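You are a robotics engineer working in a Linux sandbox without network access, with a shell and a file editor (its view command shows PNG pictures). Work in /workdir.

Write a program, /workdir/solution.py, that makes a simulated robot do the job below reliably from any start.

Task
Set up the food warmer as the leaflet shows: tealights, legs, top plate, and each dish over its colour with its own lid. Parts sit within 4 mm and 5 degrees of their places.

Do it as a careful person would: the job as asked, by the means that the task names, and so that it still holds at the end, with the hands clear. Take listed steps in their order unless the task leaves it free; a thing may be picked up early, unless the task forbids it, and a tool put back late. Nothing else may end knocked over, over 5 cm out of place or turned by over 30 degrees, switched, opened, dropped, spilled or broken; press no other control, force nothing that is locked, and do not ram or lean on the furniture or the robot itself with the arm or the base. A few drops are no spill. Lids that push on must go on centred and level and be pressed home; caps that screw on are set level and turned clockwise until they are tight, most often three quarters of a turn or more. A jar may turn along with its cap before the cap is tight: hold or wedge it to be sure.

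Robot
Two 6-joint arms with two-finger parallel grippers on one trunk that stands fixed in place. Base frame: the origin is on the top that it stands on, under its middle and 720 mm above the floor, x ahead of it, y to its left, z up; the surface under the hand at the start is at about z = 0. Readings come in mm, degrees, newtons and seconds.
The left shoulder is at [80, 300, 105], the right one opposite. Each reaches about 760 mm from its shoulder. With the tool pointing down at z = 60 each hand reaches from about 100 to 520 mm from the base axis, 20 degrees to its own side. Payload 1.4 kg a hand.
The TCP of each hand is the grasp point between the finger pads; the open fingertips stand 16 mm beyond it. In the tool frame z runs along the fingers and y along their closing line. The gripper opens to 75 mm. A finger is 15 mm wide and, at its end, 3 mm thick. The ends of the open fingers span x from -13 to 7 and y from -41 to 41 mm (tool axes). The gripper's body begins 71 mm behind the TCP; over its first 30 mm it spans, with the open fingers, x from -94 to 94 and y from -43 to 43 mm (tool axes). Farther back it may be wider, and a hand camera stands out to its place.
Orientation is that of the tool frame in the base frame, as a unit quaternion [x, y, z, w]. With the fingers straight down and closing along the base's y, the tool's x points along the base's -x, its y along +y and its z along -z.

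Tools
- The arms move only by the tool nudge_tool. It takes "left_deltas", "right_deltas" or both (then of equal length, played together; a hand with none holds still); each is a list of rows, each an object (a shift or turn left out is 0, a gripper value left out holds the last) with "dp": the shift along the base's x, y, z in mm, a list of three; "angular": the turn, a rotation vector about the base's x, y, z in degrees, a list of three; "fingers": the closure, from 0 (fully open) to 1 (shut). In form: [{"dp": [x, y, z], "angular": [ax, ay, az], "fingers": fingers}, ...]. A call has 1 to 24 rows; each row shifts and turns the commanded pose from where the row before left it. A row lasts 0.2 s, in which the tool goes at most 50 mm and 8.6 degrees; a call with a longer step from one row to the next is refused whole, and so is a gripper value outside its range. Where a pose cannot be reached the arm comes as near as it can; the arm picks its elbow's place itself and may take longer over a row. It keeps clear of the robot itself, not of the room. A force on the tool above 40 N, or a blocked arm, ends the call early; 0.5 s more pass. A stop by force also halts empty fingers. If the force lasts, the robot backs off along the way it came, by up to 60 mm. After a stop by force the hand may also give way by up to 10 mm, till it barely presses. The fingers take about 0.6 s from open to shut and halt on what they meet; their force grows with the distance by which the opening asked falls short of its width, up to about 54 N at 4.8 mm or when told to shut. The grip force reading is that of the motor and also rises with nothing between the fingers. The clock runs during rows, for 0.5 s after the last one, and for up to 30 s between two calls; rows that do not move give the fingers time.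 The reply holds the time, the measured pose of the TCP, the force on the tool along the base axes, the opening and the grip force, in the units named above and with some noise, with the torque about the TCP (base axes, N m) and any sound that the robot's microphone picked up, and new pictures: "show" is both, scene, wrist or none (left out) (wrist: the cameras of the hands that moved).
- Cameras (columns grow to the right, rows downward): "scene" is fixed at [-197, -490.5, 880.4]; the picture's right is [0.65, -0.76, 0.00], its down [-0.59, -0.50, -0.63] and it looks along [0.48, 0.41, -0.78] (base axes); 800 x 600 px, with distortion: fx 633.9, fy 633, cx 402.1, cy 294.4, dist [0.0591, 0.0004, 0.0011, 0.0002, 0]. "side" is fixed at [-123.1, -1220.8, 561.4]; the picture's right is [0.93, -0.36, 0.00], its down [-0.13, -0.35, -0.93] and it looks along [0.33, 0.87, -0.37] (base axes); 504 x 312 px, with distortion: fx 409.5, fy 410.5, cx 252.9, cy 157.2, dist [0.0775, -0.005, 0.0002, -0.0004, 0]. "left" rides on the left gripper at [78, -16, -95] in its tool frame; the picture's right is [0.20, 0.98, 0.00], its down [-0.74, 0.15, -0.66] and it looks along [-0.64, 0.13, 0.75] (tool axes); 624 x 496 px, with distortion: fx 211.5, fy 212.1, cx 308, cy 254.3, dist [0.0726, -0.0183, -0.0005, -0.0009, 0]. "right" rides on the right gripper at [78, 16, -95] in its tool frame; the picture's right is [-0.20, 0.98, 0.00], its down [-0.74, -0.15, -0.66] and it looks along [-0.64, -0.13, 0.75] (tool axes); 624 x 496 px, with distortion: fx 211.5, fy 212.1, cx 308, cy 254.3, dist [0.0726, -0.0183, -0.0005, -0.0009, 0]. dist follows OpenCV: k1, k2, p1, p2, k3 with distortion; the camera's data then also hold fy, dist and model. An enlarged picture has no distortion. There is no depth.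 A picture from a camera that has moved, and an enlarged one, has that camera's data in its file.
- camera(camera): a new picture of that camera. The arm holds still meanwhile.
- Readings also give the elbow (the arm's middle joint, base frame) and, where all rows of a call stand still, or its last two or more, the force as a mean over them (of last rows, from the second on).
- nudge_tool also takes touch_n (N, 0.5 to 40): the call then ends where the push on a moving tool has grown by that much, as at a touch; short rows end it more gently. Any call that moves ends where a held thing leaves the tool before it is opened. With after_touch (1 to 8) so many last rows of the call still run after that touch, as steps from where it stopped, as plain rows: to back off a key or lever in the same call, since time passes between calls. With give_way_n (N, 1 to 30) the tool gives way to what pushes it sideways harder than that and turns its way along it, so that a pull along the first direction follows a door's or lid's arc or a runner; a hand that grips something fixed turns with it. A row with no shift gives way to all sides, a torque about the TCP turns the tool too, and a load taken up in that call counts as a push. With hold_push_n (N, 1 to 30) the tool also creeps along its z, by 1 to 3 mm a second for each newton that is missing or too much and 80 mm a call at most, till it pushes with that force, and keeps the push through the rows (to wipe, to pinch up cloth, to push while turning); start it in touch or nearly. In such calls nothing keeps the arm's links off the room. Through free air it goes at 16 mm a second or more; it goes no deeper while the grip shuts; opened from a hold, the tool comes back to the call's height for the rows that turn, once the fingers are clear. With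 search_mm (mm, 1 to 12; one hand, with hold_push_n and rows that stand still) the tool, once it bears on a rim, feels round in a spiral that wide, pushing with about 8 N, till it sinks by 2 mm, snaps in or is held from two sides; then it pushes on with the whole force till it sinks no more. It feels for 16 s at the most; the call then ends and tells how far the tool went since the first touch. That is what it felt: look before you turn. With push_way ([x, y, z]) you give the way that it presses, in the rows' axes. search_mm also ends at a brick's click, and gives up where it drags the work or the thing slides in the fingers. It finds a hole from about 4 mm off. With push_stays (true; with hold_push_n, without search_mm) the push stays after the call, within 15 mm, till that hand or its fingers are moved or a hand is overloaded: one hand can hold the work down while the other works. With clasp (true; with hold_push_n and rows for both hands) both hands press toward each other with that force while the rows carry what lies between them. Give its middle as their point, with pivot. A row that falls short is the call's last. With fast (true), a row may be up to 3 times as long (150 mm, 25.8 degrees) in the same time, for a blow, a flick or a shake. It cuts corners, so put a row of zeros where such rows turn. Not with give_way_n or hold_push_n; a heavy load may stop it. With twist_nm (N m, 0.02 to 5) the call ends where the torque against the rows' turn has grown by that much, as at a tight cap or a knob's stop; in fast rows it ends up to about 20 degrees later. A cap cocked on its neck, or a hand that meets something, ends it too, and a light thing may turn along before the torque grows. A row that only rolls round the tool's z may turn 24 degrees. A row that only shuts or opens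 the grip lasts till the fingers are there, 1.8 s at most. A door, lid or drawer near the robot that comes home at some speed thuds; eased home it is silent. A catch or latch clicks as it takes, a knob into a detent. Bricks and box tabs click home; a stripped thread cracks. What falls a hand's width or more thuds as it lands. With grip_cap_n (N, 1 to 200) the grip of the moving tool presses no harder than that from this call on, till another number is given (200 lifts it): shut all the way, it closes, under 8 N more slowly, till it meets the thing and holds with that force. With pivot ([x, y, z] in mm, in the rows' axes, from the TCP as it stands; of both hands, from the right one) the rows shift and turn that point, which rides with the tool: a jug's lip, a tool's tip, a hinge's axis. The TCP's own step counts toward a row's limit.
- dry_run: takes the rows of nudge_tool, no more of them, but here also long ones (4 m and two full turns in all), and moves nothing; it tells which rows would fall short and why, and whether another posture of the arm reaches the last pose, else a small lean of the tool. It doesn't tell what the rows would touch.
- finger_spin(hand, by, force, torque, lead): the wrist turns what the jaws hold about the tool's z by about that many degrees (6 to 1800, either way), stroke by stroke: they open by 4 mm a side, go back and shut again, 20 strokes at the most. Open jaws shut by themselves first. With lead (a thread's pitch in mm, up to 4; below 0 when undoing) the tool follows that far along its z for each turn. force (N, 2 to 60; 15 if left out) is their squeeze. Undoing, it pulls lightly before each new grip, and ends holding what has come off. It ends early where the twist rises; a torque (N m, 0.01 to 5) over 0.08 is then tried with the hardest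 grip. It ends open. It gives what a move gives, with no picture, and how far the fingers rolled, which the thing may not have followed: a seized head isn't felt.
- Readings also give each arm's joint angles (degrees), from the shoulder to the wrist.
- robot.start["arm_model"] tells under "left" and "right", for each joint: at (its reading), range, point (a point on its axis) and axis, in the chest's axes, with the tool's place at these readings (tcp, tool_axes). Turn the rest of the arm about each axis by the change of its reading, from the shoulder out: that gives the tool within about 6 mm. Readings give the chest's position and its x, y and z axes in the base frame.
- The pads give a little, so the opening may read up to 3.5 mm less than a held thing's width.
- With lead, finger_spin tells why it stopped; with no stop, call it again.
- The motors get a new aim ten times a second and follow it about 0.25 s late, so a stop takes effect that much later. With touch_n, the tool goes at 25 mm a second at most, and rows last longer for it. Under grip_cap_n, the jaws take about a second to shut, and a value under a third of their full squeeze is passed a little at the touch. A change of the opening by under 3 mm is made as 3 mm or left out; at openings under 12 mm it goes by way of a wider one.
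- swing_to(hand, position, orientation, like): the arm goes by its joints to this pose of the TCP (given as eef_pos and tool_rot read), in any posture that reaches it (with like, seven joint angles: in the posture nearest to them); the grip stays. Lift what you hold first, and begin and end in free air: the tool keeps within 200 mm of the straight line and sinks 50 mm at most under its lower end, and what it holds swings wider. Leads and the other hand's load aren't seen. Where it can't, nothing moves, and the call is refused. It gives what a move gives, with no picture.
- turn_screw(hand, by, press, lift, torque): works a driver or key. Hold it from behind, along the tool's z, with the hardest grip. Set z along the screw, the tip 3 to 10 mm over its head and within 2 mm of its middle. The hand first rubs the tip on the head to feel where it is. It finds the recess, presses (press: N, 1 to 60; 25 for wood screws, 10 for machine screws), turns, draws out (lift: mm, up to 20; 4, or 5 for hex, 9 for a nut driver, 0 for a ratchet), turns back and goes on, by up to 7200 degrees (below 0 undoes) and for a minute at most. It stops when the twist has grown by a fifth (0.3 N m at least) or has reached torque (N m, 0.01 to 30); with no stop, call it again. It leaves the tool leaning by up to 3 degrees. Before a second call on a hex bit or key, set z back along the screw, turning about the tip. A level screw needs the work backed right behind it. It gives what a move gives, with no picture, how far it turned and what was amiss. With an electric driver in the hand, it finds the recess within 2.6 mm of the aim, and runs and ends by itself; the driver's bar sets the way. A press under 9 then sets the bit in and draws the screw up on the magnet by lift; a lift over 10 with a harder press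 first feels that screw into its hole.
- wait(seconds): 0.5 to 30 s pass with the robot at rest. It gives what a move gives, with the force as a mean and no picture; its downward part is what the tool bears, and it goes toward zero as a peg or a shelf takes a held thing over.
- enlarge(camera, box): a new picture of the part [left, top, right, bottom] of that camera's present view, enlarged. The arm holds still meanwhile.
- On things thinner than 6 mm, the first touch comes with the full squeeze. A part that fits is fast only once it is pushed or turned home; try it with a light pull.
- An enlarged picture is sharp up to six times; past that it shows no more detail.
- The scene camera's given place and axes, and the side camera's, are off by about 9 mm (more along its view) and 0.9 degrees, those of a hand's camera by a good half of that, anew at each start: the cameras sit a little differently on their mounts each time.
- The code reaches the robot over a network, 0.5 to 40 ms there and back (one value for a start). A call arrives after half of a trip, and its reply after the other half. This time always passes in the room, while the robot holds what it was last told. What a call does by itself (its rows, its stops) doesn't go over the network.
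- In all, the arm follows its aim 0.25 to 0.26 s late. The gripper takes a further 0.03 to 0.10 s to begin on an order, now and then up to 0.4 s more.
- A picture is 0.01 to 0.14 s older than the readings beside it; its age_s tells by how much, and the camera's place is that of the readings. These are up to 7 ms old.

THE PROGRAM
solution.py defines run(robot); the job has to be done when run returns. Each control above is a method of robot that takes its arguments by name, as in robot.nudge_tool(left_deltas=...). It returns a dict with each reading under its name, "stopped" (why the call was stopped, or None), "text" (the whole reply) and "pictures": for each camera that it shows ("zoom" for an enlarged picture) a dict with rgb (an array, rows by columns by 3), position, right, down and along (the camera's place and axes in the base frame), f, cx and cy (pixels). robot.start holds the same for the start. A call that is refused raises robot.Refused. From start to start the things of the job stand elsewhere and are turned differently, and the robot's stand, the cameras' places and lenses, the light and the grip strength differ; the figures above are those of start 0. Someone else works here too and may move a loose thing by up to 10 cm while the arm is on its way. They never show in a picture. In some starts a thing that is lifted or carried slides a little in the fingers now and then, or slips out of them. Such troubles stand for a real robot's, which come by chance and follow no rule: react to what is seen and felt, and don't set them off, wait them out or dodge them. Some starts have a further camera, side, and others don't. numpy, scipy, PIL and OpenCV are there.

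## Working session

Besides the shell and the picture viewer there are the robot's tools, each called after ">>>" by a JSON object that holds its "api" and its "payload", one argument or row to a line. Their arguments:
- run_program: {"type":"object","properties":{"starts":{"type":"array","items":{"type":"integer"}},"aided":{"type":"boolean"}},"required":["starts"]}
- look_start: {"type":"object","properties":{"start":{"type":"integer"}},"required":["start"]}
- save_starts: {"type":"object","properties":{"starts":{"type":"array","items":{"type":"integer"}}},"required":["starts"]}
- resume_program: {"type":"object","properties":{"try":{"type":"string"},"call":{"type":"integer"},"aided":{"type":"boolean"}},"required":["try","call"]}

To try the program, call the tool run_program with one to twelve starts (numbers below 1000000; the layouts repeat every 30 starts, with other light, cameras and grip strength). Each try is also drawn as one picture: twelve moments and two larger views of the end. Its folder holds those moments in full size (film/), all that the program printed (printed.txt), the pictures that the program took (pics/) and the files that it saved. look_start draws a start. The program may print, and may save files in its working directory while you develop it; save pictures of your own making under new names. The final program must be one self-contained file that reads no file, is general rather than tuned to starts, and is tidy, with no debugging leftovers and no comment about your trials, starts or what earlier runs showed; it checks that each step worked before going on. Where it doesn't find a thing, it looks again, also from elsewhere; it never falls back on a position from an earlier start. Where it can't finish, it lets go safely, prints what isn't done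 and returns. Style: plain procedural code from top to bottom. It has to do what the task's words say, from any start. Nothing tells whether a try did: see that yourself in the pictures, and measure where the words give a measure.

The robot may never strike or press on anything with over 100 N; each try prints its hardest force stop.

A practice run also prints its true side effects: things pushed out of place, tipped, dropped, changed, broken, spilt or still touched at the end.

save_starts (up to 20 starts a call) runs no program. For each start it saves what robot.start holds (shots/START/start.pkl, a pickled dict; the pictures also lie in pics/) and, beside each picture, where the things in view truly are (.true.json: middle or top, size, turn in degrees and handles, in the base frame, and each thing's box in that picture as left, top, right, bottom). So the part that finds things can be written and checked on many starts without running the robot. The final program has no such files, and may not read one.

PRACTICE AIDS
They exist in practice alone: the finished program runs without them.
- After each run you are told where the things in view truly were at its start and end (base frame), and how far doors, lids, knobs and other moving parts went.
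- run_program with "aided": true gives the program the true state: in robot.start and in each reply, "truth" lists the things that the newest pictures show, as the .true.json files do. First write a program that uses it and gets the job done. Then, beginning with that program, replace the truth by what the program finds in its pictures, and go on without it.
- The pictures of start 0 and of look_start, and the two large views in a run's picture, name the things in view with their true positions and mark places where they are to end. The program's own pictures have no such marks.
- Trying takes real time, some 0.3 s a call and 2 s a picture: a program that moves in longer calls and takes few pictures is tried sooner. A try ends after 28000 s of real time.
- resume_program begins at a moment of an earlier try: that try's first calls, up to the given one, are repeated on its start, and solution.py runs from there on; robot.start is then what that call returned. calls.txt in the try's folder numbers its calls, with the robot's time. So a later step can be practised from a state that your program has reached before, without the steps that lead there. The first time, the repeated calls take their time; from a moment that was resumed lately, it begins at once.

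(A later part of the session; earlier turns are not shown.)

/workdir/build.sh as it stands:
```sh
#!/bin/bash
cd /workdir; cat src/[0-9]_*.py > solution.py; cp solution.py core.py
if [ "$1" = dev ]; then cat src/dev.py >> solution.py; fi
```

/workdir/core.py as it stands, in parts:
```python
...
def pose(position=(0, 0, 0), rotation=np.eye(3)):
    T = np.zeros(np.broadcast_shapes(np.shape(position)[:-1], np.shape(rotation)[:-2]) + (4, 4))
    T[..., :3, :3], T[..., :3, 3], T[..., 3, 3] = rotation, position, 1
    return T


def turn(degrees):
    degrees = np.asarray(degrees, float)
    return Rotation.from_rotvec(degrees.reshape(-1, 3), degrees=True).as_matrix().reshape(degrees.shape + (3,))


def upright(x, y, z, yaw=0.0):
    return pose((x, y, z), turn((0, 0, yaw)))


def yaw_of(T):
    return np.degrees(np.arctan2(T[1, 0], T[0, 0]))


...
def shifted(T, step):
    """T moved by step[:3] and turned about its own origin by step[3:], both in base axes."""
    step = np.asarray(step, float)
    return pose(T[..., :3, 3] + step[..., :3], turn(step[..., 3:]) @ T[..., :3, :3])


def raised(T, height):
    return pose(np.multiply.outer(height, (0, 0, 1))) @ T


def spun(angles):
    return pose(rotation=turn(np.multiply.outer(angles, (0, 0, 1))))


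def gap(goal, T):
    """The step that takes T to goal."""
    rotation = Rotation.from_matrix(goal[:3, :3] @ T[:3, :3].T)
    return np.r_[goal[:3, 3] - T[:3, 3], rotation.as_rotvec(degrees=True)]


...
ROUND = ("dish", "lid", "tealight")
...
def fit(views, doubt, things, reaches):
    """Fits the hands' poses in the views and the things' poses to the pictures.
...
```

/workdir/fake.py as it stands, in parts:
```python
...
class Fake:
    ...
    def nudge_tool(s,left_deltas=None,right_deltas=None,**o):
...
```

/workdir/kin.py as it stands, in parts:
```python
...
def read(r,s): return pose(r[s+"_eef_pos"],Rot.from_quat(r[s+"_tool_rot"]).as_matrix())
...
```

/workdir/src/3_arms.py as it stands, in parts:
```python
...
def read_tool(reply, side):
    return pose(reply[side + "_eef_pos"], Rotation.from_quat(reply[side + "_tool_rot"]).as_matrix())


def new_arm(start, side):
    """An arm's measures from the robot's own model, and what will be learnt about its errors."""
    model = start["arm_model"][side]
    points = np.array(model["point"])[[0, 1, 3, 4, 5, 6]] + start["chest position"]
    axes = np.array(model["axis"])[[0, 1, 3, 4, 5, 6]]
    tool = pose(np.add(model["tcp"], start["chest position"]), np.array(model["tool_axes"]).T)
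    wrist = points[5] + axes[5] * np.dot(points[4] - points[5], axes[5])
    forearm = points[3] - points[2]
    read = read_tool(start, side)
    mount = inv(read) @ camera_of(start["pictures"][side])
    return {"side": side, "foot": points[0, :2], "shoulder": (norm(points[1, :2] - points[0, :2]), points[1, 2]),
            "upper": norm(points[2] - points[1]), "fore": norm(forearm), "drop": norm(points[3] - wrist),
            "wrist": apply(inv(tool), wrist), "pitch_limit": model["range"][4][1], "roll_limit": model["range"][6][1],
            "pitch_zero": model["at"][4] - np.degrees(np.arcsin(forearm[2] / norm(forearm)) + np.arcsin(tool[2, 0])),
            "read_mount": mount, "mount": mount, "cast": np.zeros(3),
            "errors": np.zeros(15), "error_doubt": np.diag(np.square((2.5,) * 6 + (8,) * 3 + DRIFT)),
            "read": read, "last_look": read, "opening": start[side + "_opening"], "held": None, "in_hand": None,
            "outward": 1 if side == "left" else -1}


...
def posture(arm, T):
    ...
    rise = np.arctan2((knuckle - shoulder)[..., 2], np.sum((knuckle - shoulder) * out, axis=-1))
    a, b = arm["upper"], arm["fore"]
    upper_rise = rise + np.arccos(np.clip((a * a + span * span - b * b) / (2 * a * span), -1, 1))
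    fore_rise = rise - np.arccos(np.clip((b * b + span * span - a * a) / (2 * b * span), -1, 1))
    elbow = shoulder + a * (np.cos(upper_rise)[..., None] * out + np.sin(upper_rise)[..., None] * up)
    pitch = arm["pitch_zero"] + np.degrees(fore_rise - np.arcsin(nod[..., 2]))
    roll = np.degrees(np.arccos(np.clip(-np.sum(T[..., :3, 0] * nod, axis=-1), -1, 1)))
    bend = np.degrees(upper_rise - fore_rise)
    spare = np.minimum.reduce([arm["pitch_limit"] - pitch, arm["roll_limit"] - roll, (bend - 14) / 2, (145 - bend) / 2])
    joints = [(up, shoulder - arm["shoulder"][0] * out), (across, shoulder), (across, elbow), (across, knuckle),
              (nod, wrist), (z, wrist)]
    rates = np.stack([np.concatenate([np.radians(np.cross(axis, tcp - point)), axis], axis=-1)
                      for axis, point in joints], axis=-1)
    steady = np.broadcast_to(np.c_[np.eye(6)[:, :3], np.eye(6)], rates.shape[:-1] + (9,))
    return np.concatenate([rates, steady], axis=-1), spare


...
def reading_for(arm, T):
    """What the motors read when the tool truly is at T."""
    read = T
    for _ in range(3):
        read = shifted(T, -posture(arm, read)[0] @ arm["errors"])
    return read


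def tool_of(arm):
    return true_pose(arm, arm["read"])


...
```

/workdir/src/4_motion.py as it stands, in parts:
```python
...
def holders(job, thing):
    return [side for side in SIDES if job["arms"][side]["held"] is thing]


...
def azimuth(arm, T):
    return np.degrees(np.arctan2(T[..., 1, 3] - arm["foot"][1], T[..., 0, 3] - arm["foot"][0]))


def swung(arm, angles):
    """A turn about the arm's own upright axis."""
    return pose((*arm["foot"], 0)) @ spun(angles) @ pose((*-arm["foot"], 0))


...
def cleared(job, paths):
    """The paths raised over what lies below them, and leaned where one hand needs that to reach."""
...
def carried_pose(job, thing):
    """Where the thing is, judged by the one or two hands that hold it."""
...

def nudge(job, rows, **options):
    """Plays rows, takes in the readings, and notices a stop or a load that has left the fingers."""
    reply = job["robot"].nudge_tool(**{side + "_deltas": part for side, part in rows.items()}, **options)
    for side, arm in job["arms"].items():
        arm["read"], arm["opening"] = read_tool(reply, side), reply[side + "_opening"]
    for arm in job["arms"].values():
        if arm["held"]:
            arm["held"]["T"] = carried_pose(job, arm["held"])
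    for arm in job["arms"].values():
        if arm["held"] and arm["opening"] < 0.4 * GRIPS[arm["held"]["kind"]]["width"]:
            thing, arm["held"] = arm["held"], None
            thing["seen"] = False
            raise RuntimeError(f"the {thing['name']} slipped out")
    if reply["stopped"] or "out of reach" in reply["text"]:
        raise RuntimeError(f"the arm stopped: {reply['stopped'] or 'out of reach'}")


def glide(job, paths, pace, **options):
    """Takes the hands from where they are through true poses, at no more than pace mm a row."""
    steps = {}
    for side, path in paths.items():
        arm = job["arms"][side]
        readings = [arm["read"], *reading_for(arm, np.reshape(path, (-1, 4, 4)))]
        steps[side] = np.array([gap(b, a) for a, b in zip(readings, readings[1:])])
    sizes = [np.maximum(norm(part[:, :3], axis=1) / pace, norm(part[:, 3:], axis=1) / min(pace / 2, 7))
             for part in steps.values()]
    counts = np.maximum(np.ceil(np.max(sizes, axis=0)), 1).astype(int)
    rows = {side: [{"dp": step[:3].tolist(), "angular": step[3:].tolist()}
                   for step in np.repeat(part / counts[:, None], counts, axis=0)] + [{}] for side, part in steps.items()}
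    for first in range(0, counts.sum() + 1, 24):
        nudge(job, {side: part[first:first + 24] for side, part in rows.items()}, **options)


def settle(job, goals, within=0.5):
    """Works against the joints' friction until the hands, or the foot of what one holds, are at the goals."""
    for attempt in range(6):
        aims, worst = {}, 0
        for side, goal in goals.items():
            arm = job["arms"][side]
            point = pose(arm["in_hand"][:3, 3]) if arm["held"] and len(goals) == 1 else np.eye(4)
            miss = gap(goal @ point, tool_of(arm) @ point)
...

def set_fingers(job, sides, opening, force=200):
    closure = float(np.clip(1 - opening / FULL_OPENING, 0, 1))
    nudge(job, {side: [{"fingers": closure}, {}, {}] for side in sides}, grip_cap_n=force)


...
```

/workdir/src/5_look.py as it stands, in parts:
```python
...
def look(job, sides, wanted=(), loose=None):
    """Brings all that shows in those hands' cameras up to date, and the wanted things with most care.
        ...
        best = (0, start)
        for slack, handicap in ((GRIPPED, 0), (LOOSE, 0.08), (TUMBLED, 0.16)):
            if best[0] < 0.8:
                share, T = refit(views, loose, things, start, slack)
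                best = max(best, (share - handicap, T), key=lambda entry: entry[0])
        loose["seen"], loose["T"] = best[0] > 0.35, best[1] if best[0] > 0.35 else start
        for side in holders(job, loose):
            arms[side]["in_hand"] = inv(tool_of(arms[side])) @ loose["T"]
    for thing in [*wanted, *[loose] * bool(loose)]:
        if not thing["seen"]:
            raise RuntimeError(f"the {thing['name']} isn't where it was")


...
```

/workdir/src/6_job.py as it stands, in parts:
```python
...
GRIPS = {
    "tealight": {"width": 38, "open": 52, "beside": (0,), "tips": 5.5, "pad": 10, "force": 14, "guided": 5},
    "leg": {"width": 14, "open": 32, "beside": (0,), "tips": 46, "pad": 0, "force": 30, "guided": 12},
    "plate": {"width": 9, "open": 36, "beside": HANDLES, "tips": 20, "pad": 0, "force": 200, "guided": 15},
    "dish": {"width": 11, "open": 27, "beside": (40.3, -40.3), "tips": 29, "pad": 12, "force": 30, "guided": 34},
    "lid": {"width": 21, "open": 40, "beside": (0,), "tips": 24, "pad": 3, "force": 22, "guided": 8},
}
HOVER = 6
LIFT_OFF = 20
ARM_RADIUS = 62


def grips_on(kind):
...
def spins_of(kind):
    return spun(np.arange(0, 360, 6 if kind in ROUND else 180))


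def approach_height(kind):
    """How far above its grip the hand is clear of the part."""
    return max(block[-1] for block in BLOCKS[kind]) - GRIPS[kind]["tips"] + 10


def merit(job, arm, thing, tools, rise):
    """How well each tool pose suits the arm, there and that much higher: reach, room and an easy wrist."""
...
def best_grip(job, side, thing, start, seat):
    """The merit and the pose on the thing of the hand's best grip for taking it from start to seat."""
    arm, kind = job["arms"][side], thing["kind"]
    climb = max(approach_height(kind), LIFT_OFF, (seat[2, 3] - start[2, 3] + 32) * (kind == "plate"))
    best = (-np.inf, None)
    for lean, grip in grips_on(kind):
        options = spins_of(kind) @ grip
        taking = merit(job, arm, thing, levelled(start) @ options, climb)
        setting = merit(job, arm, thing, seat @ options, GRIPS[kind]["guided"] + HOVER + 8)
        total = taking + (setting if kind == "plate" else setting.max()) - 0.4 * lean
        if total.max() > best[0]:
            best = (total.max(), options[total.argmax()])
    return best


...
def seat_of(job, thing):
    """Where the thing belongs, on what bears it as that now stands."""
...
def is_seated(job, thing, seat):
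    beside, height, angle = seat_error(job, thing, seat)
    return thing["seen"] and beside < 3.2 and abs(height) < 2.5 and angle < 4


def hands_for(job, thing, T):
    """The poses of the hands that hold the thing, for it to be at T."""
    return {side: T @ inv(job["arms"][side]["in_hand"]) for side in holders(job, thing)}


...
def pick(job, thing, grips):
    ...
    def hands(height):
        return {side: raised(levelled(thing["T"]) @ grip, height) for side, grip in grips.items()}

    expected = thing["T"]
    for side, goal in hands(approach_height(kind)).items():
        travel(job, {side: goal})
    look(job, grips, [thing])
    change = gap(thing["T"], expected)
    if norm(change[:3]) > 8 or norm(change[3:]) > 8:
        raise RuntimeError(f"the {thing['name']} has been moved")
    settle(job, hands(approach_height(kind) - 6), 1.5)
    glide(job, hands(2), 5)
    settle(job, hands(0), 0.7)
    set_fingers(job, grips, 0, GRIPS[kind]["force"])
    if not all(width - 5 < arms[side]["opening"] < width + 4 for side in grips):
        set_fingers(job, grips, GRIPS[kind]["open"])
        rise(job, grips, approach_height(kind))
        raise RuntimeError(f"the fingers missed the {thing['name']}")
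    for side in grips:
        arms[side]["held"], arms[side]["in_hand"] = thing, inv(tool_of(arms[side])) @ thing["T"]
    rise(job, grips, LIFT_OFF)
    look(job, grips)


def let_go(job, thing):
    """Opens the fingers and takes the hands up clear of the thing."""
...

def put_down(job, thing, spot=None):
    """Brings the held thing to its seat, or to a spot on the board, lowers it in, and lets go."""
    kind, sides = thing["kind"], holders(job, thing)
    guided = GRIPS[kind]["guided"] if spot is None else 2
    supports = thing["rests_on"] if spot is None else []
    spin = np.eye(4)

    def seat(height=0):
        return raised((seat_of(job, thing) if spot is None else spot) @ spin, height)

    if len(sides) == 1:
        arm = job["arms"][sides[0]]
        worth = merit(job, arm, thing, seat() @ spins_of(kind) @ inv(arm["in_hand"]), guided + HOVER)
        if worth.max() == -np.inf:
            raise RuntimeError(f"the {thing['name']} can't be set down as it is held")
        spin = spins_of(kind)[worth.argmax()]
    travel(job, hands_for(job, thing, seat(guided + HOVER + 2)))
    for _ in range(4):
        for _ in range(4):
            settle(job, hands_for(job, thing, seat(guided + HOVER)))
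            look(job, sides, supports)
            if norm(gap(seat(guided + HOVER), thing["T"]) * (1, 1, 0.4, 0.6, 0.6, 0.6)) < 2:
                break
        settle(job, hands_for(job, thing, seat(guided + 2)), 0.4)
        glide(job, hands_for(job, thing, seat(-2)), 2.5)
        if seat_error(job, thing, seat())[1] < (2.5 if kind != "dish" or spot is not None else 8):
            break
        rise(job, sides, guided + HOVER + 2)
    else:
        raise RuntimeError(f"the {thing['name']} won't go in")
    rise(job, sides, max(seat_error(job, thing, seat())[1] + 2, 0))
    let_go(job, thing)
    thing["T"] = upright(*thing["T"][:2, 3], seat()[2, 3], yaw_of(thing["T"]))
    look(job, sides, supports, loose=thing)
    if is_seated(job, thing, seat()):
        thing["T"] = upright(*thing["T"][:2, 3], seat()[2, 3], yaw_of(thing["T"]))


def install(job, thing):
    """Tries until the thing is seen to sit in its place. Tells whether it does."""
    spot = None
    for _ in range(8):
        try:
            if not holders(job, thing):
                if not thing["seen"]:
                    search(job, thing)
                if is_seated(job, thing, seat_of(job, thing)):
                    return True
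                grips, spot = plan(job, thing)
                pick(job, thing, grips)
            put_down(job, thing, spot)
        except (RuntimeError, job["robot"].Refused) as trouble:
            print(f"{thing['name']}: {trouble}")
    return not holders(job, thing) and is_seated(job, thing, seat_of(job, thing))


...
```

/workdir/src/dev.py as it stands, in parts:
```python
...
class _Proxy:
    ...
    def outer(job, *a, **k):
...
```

>>> {"api": "run_program", "payload": {
  "starts": [0],
  "aided": true
}}

```text
start 0: the program ran to its end; ended at 174 s after 219 calls; force stops 0; side effects: none; picture: runs/012_start0/film.png
truly, at the start (base frame, mm): warmer leg middle [441.0, 215.0, 53.0], turned 0.0 degrees; warmer leg middle [441.0, 338.0, 53.0], turned 0.0 degrees; top plate middle [406.0, -190.0, 40.0], turned -90.0 degrees; tealight middle [473.0, 40.0, 16.0], turned -90.0 degrees; red dish middle [221.0, 185.0, 27.0], turned -90.0 degrees; red dish lid middle [331.0, -450.0, 29.0], turned -90.0 degrees; tealight middle [473.0, 112.0, 16.0], turned -90.0 degrees; yellow dish middle [346.0, 205.0, 27.0], turned -90.0 degrees; yellow dish lid middle [445.0, -450.0, 29.0], turned -90.0 degrees; tealight middle [371.0, 325.0, 16.0], turned -90.0 degrees; green dish middle [271.0, 315.0, 27.0], turned -90.0 degrees; green dish lid middle [217.0, -450.0, 29.0], turned -90.0 degrees; warmer base middle [241.0, -190.0, 21.0], turned -90.0 degrees; warmer parts board middle [331.0, -60.0, 10.0], turned -90.0 degrees; blue drying cloth middle [602.0, -497.0, 22.0], its own corners [[544.0, -388.0, 1.0], [603.0, -503.0, 1.0], [513.0, -625.0, 13.0], [666.0, -511.0, 1.0]], 18% lying open; food warmer leaflet middle [601.0, -48.0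, 133.0], turned -90.0 degrees
truly, at the end (base frame, mm): warmer leg middle [441.0, 215.0, 53.0], turned 0.0 degrees; warmer leg middle [441.0, 338.0, 53.0], turned 0.0 degrees; top plate middle [406.0, -190.0, 40.0], turned -90.0 degrees; tealight middle [473.0, 40.0, 16.0], turned -90.0 degrees; red dish middle [221.0, 185.0, 27.0], turned -90.0 degrees; red dish lid middle [331.0, -450.0, 29.0], turned -90.0 degrees; tealight middle [473.0, 112.0, 16.0], turned -90.0 degrees; yellow dish middle [346.0, 205.0, 27.0], turned -90.0 degrees; yellow dish lid middle [445.0, -450.0, 29.0], turned -90.0 degrees; tealight middle [371.0, 325.0, 16.0], turned -90.0 degrees; green dish middle [271.0, 315.0, 27.0], turned -90.0 degrees; green dish lid middle [217.0, -450.0, 29.0], turned -90.0 degrees; warmer parts board middle [331.0, -60.0, 10.0], turned -90.0 degrees; warmer base middle [241.0, -190.0, 21.0], turned -90.0 degrees; food warmer leaflet middle [601.0, -48.0, 133.0], turned -90.0 degrees; blue drying cloth middle [602.0, -497.0, 22.0], its own corners [[544.0, -388.0, 1.0], [603.0, -503.0, 1.0], [513.0, -625.0, 13.0], [666.0, -511.0, 1.0]], 18% lying open
```

```bash
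cd /workdir && cat runs/012*/z.txt
```

```text
bend 42.39353513331531 [ 463.3 -107.3   96.1]
1 3 [2.4 2.4 2.4 2.4] [-0.7  0.4]
1 -3 [-2.6 -2.7 -2.7 -2.7] [0.4 0.2]
1 3 [2.4 2.3 2.3 2.3] [-0.5 -0.4]
1 -3 [-0.9 -1.2 -1.2 -1.2] [0.5 0.3]
1 -1.5 [-2. -2. -2. -2.] [-0.3  0.4]
1 1.5 [0.  0.  0.1 0.1] [-0.2 -0.4]
2 3 [3.7 3.7 3.7 3.7] [0.4 0.3]
2 -3 [-3.1 -2.8 -2.8 -2.9] [ 0.1 -0.2]
2 3 [1.2 1.2 1.2 1.2] [-1.   0.1]
2 -3 [-2.  -1.9 -1.9 -1.9] [0.4 0. ]
2 -1.5 [-2.4 -2.1 -2.1 -2.1] [-0.3 -0.3]
2 1.5 [0.1 0.1 0.1 0.1] [ 0.  -0.2]
4 3 [4.6 4.6 4.6 4.6] [0.  0.1]
4 -3 [-2.9 -3.  -3.  -3. ] [ 0.1 -0.1]
4 3 [3.8 3.8 3.8 3.8] [0.3 0.2]
4 -3 [-2.7 -2.7 -2.7 -2.7] [-0.2  0.5]
4 -1.5 [-3.4 -3.5 -3.5 -3.5] [-0.2 -0.8]
4 1.5 [0.  0.1 0.1 0.2] [-0.6  0.3]
bend 54.95193964027297 [ 437.1 -117.5   93.6]
1 3 [3.  3.1 3.2 3.2] [-0.7  0.6]
1 -3 [-2.6 -2.7 -2.7 -2.7] [ 0.5 -0.4]
1 3 [2.5 2.5 2.5 2.6] [0.4 0. ]
1 -3 [-1.8 -1.8 -1.8 -1.8] [0.3 0. ]
1 -1.5 [-1.7 -1.7 -1.7 -1.7] [-0.2  0. ]
1 1.5 [0.5 0.5 0.6 0.6] [-0.8  0.4]
2 3 [2.7 2.7 2.7 2.7] [ 0.6 -0.3]
2 -3 [-0.4 -0.3 -0.4 -0.4] [0.8 0.1]
2 3 [0.8 0.8 0.8 0.8] [-1.   0.2]
2 -3 [-2.1 -2.3 -2.3 -2.3] [ 0.  -0.3]
2 -1.5 [-2.5 -2.4 -2.4 -2.4] [-0.2  0.3]
2 1.5 [2.1 2.2 2.2 2.2] [ 0.6 -0.1]
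4 3 [3.4 3.4 3.4 3.4] [-0.2 -0.1]
4 -3 [-1.6 -1.5 -1.5 -1.5] [0.6 0.4]
4 3 [1.5 1.3 1.3 1.3] [-0.6 -0.1]
4 -3 [-1.4 -1.9 -1.9 -1.9] [0.3 0.2]
4 -1.5 [-1.1 -1.1 -1.1 -1.1] [-0.2  0. ]
4 1.5 [-0.3 -0.1 -0.1 -0.1] [-0.1 -0.3]
bend 55.04441522038728 [ 396.6 -146.1   97.8]
1 3 [1.2 1.1 1.1 1.1] [-0.1 -0.3]
1 -3 [-0.5 -0.5 -0.5 -0.5] [0.6 0.4]
1 3 [0.5 0.5 0.5 0.5] [-0.9 -0.4]
1 -3 [-2.2 -2.2 -2.3 -2.3] [0.  0.3]
1 -1.5 [-0.8 -0.8 -0.8 -0.8] [ 0.9 -0.3]
1 1.5 [0.3 0.3 0.3 0.3] [-0.5  0.2]
2 3 [2.5 2.5 2.5 2.5] [-0.2  0.2]
2 -3 [-1.1 -1.1 -1.1 -1.1] [ 0.8 -0.1]
2 3 [2.2 2.1 2.1 2.1] [0.  0.1]
2 -3 [-2.5 -2.4 -2.4 -2.4] [ 0.1 -0.2]
2 -1.5 [-1.8 -2.4 -2.4 -2.4] [-0.4 -0.1]
2 1.5 [0.1 0.2 0.2 0.2] [-0.1 -0.3]
4 3 [4.2 4.  4.  4. ] [0.5 0.2]
4 -3 [-2.4 -2.4 -2.4 -2.4] [-0.3 -0.5]
4 3 [1.5 1.5 1.5 1.5] [-0.4  0.1]
4 -3 [-1.6 -1.6 -1.6 -1.6] [0.7 0.4]
4 -1.5 [-1.1 -1.1 -1.1 -1.1] [0.1 0.1]
4 1.5 [0.4 0.2 0.2 0.2] [-0.2 -0.4]
```

```bash
cd /workdir && python3 - <<'EOF'
import re
def sub(path, old, new, count=1):
    s=open(path).read()
    assert s.count(old)>=1, (path, old)
    open(path,'w').write(s.replace(old,new,count))
sub('src/3_arms.py','(bend - 14) / 2, (145 - bend) / 2','(bend - 22) / 2, (145 - bend) / 2')
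sub('src/3_arms.py','"read": read, "last_look": read, "opening": start[side + "_opening"], "held": None, "in_hand": None,\n            "outward"','"read": read, "aim": read, "last_look": read, "opening": start[side + "_opening"],\n            "held": None, "in_hand": None, "outward"')
s=open('src/4_motion.py').read()
a=s.index('def nudge(job'); b=s.index('def set_fingers')
s=s[:a]+'''def nudge(job, rows, **options):
    """Plays rows, takes in the readings, and notices a stop or a load that has left the fingers."""
    arms = job["arms"]
    reply = job["robot"].nudge_tool(**{side + "_deltas": part for side, part in rows.items()}, **options)
    cut_short = reply["stopped"] or "out of reach" in reply["text"]
    for side, arm in arms.items():
        arm["read"], arm["opening"] = read_tool(reply, side), reply[side + "_opening"]
        for row in rows.get(side, ()):
            arm["aim"] = shifted(arm["aim"], row.get("dp", [0] * 3) + row.get("angular", [0] * 3))
    if cut_short:
        accept_lag(job, rows)
    for arm in arms.values():
        if arm["held"]:
            arm["held"]["T"] = carried_pose(job, arm["held"])
    for arm in arms.values():
        if arm["held"] and arm["opening"] < 0.4 * GRIPS[arm["held"]["kind"]]["width"]:
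            thing, arm["held"] = arm["held"], None
            thing["seen"] = False
            raise RuntimeError(f"the {thing['name']} slipped out")
    if cut_short:
        raise RuntimeError(f"the arm stopped: {reply['stopped'] or 'out of reach'}")


def accept_lag(job, sides):
    """Takes the distance by which these hands now trail their commands as what they do in free air."""
    for side in sides:
        job["arms"][side]["aim"] = job["arms"][side]["read"]


def play(job, aims, pace):
    """Commands the hands through lists of readings, at no more than pace mm a row."""
    steps = {side: np.array([gap(b, a) for a, b in zip([job["arms"][side]["aim"], *path], path)])
             for side, path in aims.items()}
    sizes = [np.maximum(norm(part[:, :3], axis=1) / pace, norm(part[:, 3:], axis=1) / min(pace / 2, 7))
             for part in steps.values()]
    counts = np.maximum(np.ceil(np.max(sizes, axis=0)), 1).astype(int)
    rows = {side: [{"dp": step[:3].tolist(), "angular": step[3:].tolist()}
                   for step in np.repeat(part / counts[:, None], counts, axis=0)] + [{}] for side, part in steps.items()}
    for first in range(0, counts.sum() + 1, 24):
        nudge(job, {side: part[first:first + 24] for side, part in rows.items()})


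def glide(job, paths, pace):
    """Takes the hands through true poses."""
    play(job, {side: reading_for(job["arms"][side], np.reshape(path, (-1, 4, 4))) for side, path in paths.items()}, pace)


def settle(job, goals, within=0.7):
    """Works against the joints' friction until the hands, or the foot of what one holds, are at the goals."""
    glide(job, goals, 6)
    for attempt in range(6):
        aims, worst = {}, 0
        for side, goal in goals.items():
            arm = job["arms"][side]
            point = pose(arm["in_hand"][:3, 3]) if arm["held"] and len(goals) == 1 else np.eye(4)
            miss = gap(goal @ point, tool_of(arm) @ point)
            if attempt > 1 or norm(miss[3:]) < within:
                miss[3:] = 0
            aims[side] = [shifted(arm["aim"] @ point, miss) @ inv(point)]
            worst = max(worst, norm(miss * (1, 1, 0.5, 1, 1, 1)))
        if attempt > 1 and worst > 3:
            raise RuntimeError("something is in the hand's way")
        if worst < within or attempt == 5:
            break
        play(job, aims, 6)
    accept_lag(job, goals)


def travel(job, goals, stay_clear=False):
    """Moves the hands straight up, across above everything, and straight down to the goals."""
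    lines = {}
    for side, goal in goals.items():
        arm = job["arms"][side]
        first, last = (azimuth(arm, T) * (len(goals) == 1) for T in (tool_of(arm), goal))
        start = swung(arm, -first) @ tool_of(arm)
        lines[side] = first, last, start, gap(swung(arm, -last) @ goal, start)
    length = max(norm(step[:3]) + 3 * norm(step[3:]) + 6 * abs(last - first) for first, last, _, step in lines.values())
    shares = np.linspace(0, 1, int(length / 20) + 2)
    paths = cleared(job, {side: swung(job["arms"][side], first + shares * (last - first)) @
                          shifted(start, np.outer(shares, step)) for side, (first, last, start, step) in lines.items()})
    glide(job, paths, 30)
    accept_lag(job, goals)
    if not stay_clear:
        glide(job, goals, 8)


'''+s[b:]
open('src/4_motion.py','w').write(s)

sub('src/5_look.py','''    for thing in [*wanted, *[loose] * bool(loose)]:
        if not thing["seen"]:''','''    for thing in [*wanted, *[loose] * bool(loose)]:
        if not thing["seen"] and not holders(job, thing):''')

s=open('src/6_job.py').read()
s=s.replace('''HOVER = 6
''','''HOVER = 6
# A tealight's ring is a close fit. It goes in with one edge dipped and is then slid along until that edge abuts.
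DIP = pose((3.5, 0, 4.2), turn((0, -11, 0)))
DIPPED_SLIDE = pose((-6, 0, -1))
''')
s=s.replace('''        setting = merit(job, arm, thing, seat @ options, GRIPS[kind]["guided"] + HOVER + 8)''','''        setting = merit(job, arm, thing, seat @ spins_of(kind) @ entry_of(kind) @ grip, GRIPS[kind]["guided"] + HOVER + 8)''')
s=s.replace('''def approach_height(kind):''','''def entry_of(kind):
    return DIP if kind == "tealight" else np.eye(4)


def approach_height(kind):''')
s=s.replace('''    for side in grips:
        arms[side]["held"], arms[side]["in_hand"] = thing, inv(tool_of(arms[side])) @ thing["T"]
''','''    for side in grips:
        if kind in ROUND:
            thing["T"] = thing["T"] @ spun(yaw_of(tool_of(arms[side])) + 180 - yaw_of(thing["T"]))
        arms[side]["held"], arms[side]["in_hand"] = thing, inv(tool_of(arms[side])) @ thing["T"]
''')
s=s.replace('''    settle(job, hands(approach_height(kind) - 6), 1.5)
    glide(job, hands(2), 5)
    settle(job, hands(0), 0.7)''','''    settle(job, hands(approach_height(kind) - 6), 1.5)
    settle(job, hands(0), 0.9)''')
a=s.index('def put_down'); b=s.index('def install')
s=s[:a]+'''def put_down(job, thing, spot=None):
    """Brings the held thing to its seat, or to a spot on the board, lowers it in, and lets go."""
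    kind, sides = thing["kind"], holders(job, thing)
    guided = GRIPS[kind]["guided"] if spot is None else 2
    supports = thing["rests_on"] if spot is None else []
    entry = entry_of(kind) if spot is None else np.eye(4)
    spin = np.eye(4)

    def seat():
        return (seat_of(job, thing) if spot is None else spot) @ spin

    def over_seat(height):
        return raised(seat() @ entry, height)

    if len(sides) == 1:
        arm = job["arms"][sides[0]]
        worth = merit(job, arm, thing, seat() @ spins_of(kind) @ entry @ inv(arm["in_hand"]), guided + HOVER)
        if worth.max() == -np.inf:
            raise RuntimeError(f"the {thing['name']} can't be set down as it is held")
        spin = spins_of(kind)[worth.argmax()]
    travel(job, hands_for(job, thing, over_seat(guided + HOVER + 2)))
    for _ in range(4):
        for _ in range(4):
            look(job, sides, supports)
            miss = gap(over_seat(guided + HOVER), thing["T"])
            if norm(miss * (1, 1, 0.3, 0.6, 0.6, 0.6)) < 2.5:
                break
            settle(job, hands_for(job, thing, over_seat(guided + HOVER)), 1.2)
        settle(job, hands_for(job, thing, over_seat(guided + 2)))
        if entry is DIP:
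            glide(job, hands_for(job, thing, over_seat(0)), 2.5)
            glide(job, hands_for(job, thing, seat() @ DIPPED_SLIDE @ DIP), 1.5)
        else:
            glide(job, hands_for(job, thing, over_seat(-2)), 2.5)
        short = thing["T"][2, 3] - over_seat(0)[2, 3]
        if short < (2.5 if kind != "dish" or spot is not None else 8):
            break
        glide(job, hands_for(job, thing, over_seat(guided + HOVER)), 6)
    else:
        raise RuntimeError(f"the {thing['name']} won't go in")
    glide(job, {side: tool_of(job["arms"][side]) for side in sides}, 3)
    let_go(job, thing)
    thing["T"] = seat() if entry is DIP else upright(*thing["T"][:2, 3], seat()[2, 3], yaw_of(thing["T"]))
    look(job, sides, supports, loose=thing)
    if is_seated(job, thing, seat()):
        thing["T"] = upright(*thing["T"][:2, 3], seat()[2, 3], yaw_of(thing["T"]))


'''+s[b:]
open('src/6_job.py','w').write(s)
EOF
./build.sh dev; cat fake.py | head -70; time python3 fake.py | tail -40 | cut -c1-160
```

```text
"""Kinematic stand-in for testing planning and motion without pictures."""
import pickle,sys,time,numpy as np,core
from core import *
np.set_printoptions(precision=1,suppress=True,linewidth=200)
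class Fake:
    class Refused(Exception): pass
    def __init__(s,n):
        s.start=pickle.load(open(f'shots/{n}/start.pkl','rb'));s.T={k:read_tool(s.start,k) for k in SIDES};s.op={k:75 for k in SIDES};s.calls=0;s.rows=0;s.minspare=99;s.width=0
    def nudge_tool(s,left_deltas=None,right_deltas=None,**o):
        s.calls+=1
        for k,rows in(('left',left_deltas),('right',right_deltas)):
            if rows: assert len(rows)<=24; s.rows+=len(rows)
            for r in rows or []:
                st=np.r_[r.get('dp',[0,0,0]),r.get('angular',[0,0,0])];assert norm(st[:3])<=50 and norm(st[3:])<=8.6
                s.T[k]=shifted(s.T[k],st)
                sp=posture(job['arms'][k],s.T[k])[1]
                if sp<0.5: print('   LOW SPARE',k,sp,s.T[k][:3,3])
                if 'fingers' in r: s.op[k]=max(75*(1-r['fingers']),s.width if r['fingers']==1 else 0)
        rep={'stopped':None,'text':''}
        for k in SIDES: rep[k+'_eef_pos']=s.T[k][:3,3];rep[k+'_tool_rot']=Rotation.from_matrix(s.T[k][:3,:3]).as_quat();rep[k+'_opening']=s.op[k]
        return rep
W={'board':(331,-60,8,0),'base':(241,-190,8,0),'plate':(406,-190,20,0),'red dish':(221,185,8,0),'yellow dish':(346,205,8,0),'green dish':(271,315,8,0),
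'red lid':(331,-450,8,0),'yellow lid':(445,-450,8,0),'green lid':(217,-450,8,0),'tealight 1':(473,40,8,0),'tealight 2':(473,112,8,0),'tealight 3':(371,325,8,0),'leg 1':(441,215,8,90),'leg 2':(441,338,8,90)}
def desc(arm,T):
    head=np.degrees(np.arctan2(-T[1,0],-T[0,0]))
    return f"{arm['side']} at {T[:3,3]} lean {np.degrees(np.arccos(min(1,-T[2,2]))):.0f} roll {(head-azimuth(arm,T)+180)%360-180:.0f} spare {spare_at(arm,T):.1f}"
if __name__=='__main__':
    robot=Fake(0);job=new_job(robot)
    for t in job['things']: t['T']=t['home']=upright(*W[t['name']]);t['seen']=True
    job['base']['colour']=list(COLOURS)
    for a in sys.argv[1:]:
        n,x,y,yaw=a.split(',');t=next(t for t in job['things'] if t['name']==n);t['T']=upright(float(x),float(y),t['T'][2,3],float(yaw))
    core.look=lambda *a,**k:None
    sf=core.set_fingers
    def set_fingers(job,sides,opening,force=200):
        if opening==0: robot.width=GRIPS[cur['kind']]['width']
        sf(job,sides,opening,force)
        if opening==0 or any(abs(job['arms'][s]['read'][2,3]-last.get(s,0))>=0 and flag for s in sides):
            for s in sides:
                arm=job['arms'][s];T=tool_of(arm);f,r=hand_points(arm,GRIPS[cur['kind']]['open'])
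                print('   ','grip' if opening==0 else 'free',desc(arm,T),'room',room_around(job,known(job,cur),apply(T,f),False).round(0),room_around(job,known(job,cur),apply(T,r)).round(0))
    core.set_fingers=set_fingers
    lg=core.let_go;flag=False;last={}
    def let_go(job,t):
        global flag;flag=True;lg(job,t);flag=False
    core.let_go=let_go
    bg=core.best_grip;pl=core.plan
    def plan(job,t):
        print('    direct',[round(bg(job,s,t,t['T'],seat_of(job,t))[0],1) for s in SIDES]);return pl(job,t)
    core.plan=plan
    park(job,SIDES)
    for cur in assign_places(job):
        t=time.time();ok=install(job,cur);print(cur['name'],ok,robot.calls,robot.rows,round(time.time()-t,1))
        if not ok: break
    direct [np.float64(27.8), -inf]
    grip left at [441. 338.  70.] lean 0 roll 84 spare 18.6 room 61.0 66.0
    free left at [241. -32.  82.] lean 0 roll 61 spare 14.7 room 24.0 74.0
leg 2 True 142 1086 1.4
    direct [np.float64(20.3), np.float64(28.5)]
    grip left at [406. -18.  56.] lean 22 roll 46 spare 21.1 room 88.0 9.0
    grip right at [ 406.  -362.    56.6] lean 8 roll 10 spare 29.3 room 29.0 13.0
    free left at [241. -18. 131.] lean 22 roll 64 spare 29.9 room 9.0 69.0
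    free right at [ 241.  -362.   131.6] lean 8 roll 19 spare 15.6 room 3.0 80.0
plate True 158 1241 3.1
    direct [np.float64(31.4), np.float64(30.2)]
    grip left at [201.6 149.5  54. ] lean 16 roll 23 spare 11.9 room 64.0 75.0
    free left at [ 201.7 -101.3  111. ] lean 16 roll -1 spare 17.0 room 39.0 35.0
red dish True 174 1355 1.0
    direct [np.float64(25.0), np.float64(21.5)]
    grip left at [354.4 244.4  53. ] lean 0 roll -1 spare 26.3 room 47.0 78.0
    free left at [240.2  94.9  51. ] lean 0 roll 19 spare 25.0 room 50.0 21.0
    direct [np.float64(25.1), np.float64(35.4)]
    grip right at [181.4  71.7  53.4] lean 4 roll 0 spare 20.2 room 63.0 29.0
    free right at [ 207.9 -167.   110.4] lean 4 roll 12 spare 18.3 room 13.0 42.0
yellow dish True 207 1599 5.2
    direct [-inf, -inf]
    grip left at [258.5 353.3  53. ] lean 0 roll 3 spare 17.6 room 212.0 85.0
    free left at [240.2  94.9  51. ] lean 0 roll 19 spare 25.0 room 50.0 21.0
    direct [-inf, np.float64(32.2)]
    grip right at [181.4  71.7  53.4] lean 4 roll 0 spare 20.2 room 63.0 29.0
    free right at [ 267.3 -257.5  110.4] lean 4 roll -54 spare 17.2 room 15.0 30.0
green dish True 242 1885 5.1
    direct [-inf, np.float64(35.9)]
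    grip right at [ 330.8 -450.    48.4] lean 4 roll 23 spare 27.6 room 42.0 34.0
    free right at [240.9 -92.2 135.4] lean 4 roll -1 spare 13.3 room 14.0 54.0
red lid True 258 1994 0.5
    direct [-inf, np.float64(34.3)]
    grip right at [ 444.9 -449.8   48.4] lean 4 roll -51 spare 18.1 room 44.0 28.0
    free right at [ 240.8 -190.1  135.4] lean 4 roll -1 spare 13.2 room 14.0 52.0
yellow lid True 274 2112 0.4
    direct [-inf, np.float64(34.4)]
    grip right at [ 216.8 -449.9   48.4] lean 4 roll 8 spare 16.8 room 39.0 24.0
    free right at [ 240.8 -287.9  135.4] lean 4 roll -22 spare 11.6 room 14.0 54.0
green lid True 290 2221 0.4
real	0m27.306s
user	0m27.160s
sys	0m0.300s
```

>>> {"api": "run_program", "payload": {
  "starts": [0,2],
  "aided": true
}}

```text
start 0: the program ran to its end; ended at 482 s after 334 calls; force stops 0; side effects: none; picture: runs/013_start0/film.png
truly, at the start (base frame, mm): warmer leg middle [441.0, 215.0, 53.0], turned 0.0 degrees; warmer leg middle [441.0, 338.0, 53.0], turned 0.0 degrees; top plate middle [406.0, -190.0, 40.0], turned -90.0 degrees; tealight middle [473.0, 40.0, 16.0], turned -90.0 degrees; red dish middle [221.0, 185.0, 27.0], turned -90.0 degrees; red dish lid middle [331.0, -450.0, 29.0], turned -90.0 degrees; tealight middle [473.0, 112.0, 16.0], turned -90.0 degrees; yellow dish middle [346.0, 205.0, 27.0], turned -90.0 degrees; yellow dish lid middle [445.0, -450.0, 29.0], turned -90.0 degrees; tealight middle [371.0, 325.0, 16.0], turned -90.0 degrees; green dish middle [271.0, 315.0, 27.0], turned -90.0 degrees; green dish lid middle [217.0, -450.0, 29.0], turned -90.0 degrees; warmer base middle [241.0, -190.0, 21.0], turned -90.0 degrees; warmer parts board middle [331.0, -60.0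, 10.0], turned -90.0 degrees; blue drying cloth middle [602.0, -497.0, 22.0], its own corners [[544.0, -388.0, 1.0], [603.0, -503.0, 1.0], [513.0, -625.0, 13.0], [666.0, -511.0, 1.0]], 18% lying open; food warmer leaflet middle [601.0, -48.0, 133.0], turned -90.0 degrees
truly, at the end (base frame, mm): warmer leg middle [441.0, 215.0, 53.0], turned 0.0 degrees; warmer leg middle [441.0, 338.0, 53.0], turned 0.0 degrees; top plate middle [406.0, -190.0, 40.0], turned -90.0 degrees; tealight middle [241.0, -287.0, 30.0], turned 132.0 degrees; red dish middle [221.0, 185.0, 27.0], turned -90.0 degrees; red dish lid middle [331.0, -450.0, 29.0], turned -90.0 degrees; tealight middle [241.0, -190.0, 30.0], turned -83.0 degrees; yellow dish middle [346.0, 205.0, 27.0], turned -90.0 degrees; yellow dish lid middle [445.0, -450.0, 29.0], turned -90.0 degrees; tealight middle [244.0, -90.0, 33.0], turned -160.0 degrees; green dish middle [213.0, 290.0, 27.0], turned -89.0 degrees; green dish lid middle [217.0, -450.0, 29.0], turned -90.0 degrees; warmer base middle [241.0, -190.0, 21.0], turned -90.0 degrees; warmer parts board middle [331.0, -60.0, 10.0], turned -90.0 degrees; blue drying cloth middle [602.0, -497.0, 22.0], its own corners [[544.0, -388.0, 1.0], [603.0, -503.0, 1.0], [513.0, -625.0, 13.0], [666.0, -511.0, 1.0]], 18% lying open
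Not done: tealight 1, leg 2, leg 1, plate, red dish, yellow dish, green dish, red lid, yellow lid, green lid

start 2: the program ran to its end; ended at 384 s after 217 calls; force stops 0; side effects: none; picture: runs/013_start2/film.png
truly, at the start (base frame, mm): warmer leg middle [441.0, 215.0, 53.0], turned 0.0 degrees; warmer leg middle [441.0, 338.0, 53.0], turned 0.0 degrees; top plate middle [406.0, -190.0, 40.0], turned -90.0 degrees; tealight middle [473.0, 40.0, 16.0], turned -90.0 degrees; red dish middle [221.0, 185.0, 27.0], turned -90.0 degrees; red dish lid middle [331.0, -450.0, 29.0], turned -90.0 degrees; tealight middle [473.0, 112.0, 16.0], turned -90.0 degrees; yellow dish middle [346.0, 205.0, 27.0], turned -90.0 degrees; yellow dish lid middle [445.0, -450.0, 29.0], turned -90.0 degrees; tealight middle [371.0, 325.0, 16.0], turned -90.0 degrees; green dish middle [271.0, 315.0, 27.0], turned -90.0 degrees; green dish lid middle [217.0, -450.0, 29.0], turned -90.0 degrees; warmer base middle [241.0, -190.0, 21.0], turned -90.0 degrees; warmer parts board middle [331.0, -60.0, 10.0], turned -90.0 degrees; blue drying cloth middle [602.0, -497.0, 22.0], its own corners [[544.0, -388.0, 1.0], [603.0, -503.0, 1.0], [513.0, -625.0, 13.0], [666.0, -511.0, 1.0]], 18% lying open; food warmer leaflet middle [599.0, -60.0, 133.0], turned -90.0 degrees
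truly, at the end (base frame, mm): warmer leg middle [242.0, -348.0, 67.0], turned -90.0 degrees; warmer leg middle [441.0, 338.0, 53.0], turned 0.0 degrees; top plate middle [406.0, -190.0, 40.0], turned -90.0 degrees; tealight middle [242.0, -288.0, 30.0], turned -162.0 degrees; red dish middle [221.0, 185.0, 27.0], turned -90.0 degrees; red dish lid middle [331.0, -450.0, 29.0], turned -90.0 degrees; tealight middle [241.0, -190.0, 30.0], turned -59.0 degrees; yellow dish middle [346.0, 205.0, 27.0], turned -90.0 degrees; yellow dish lid middle [445.0, -450.0, 29.0], turned -90.0 degrees; tealight middle [241.0, -93.0, 30.0], turned -163.0 degrees; green dish middle [271.0, 315.0, 27.0], turned -90.0 degrees; green dish lid middle [217.0, -450.0, 29.0], turned -90.0 degrees; warmer base middle [241.0, -190.0, 21.0], turned -90.0 degrees; warmer parts board middle [331.0, -60.0, 10.0], turned -90.0 degrees; blue drying cloth middle [602.0, -497.0, 22.0], its own corners [[544.0, -388.0, 1.0], [603.0, -503.0, 1.0], [513.0, -625.0, 13.0], [666.0, -511.0, 1.0]], 18% lying open
leg 1: no hand can get at the leg 1
leg 1: no hand can get at the leg 1
leg 1: no hand can get at the leg 1
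leg 1: no hand can get at the leg 1
leg 1: no hand can get at the leg 1
leg 1: no hand can get at the leg 1
leg 1: no hand can get at the leg 1
leg 1: no hand can get at the leg 1
Not done: leg 1, plate, red dish, yellow dish, green dish, red lid, yellow lid, green lid
```

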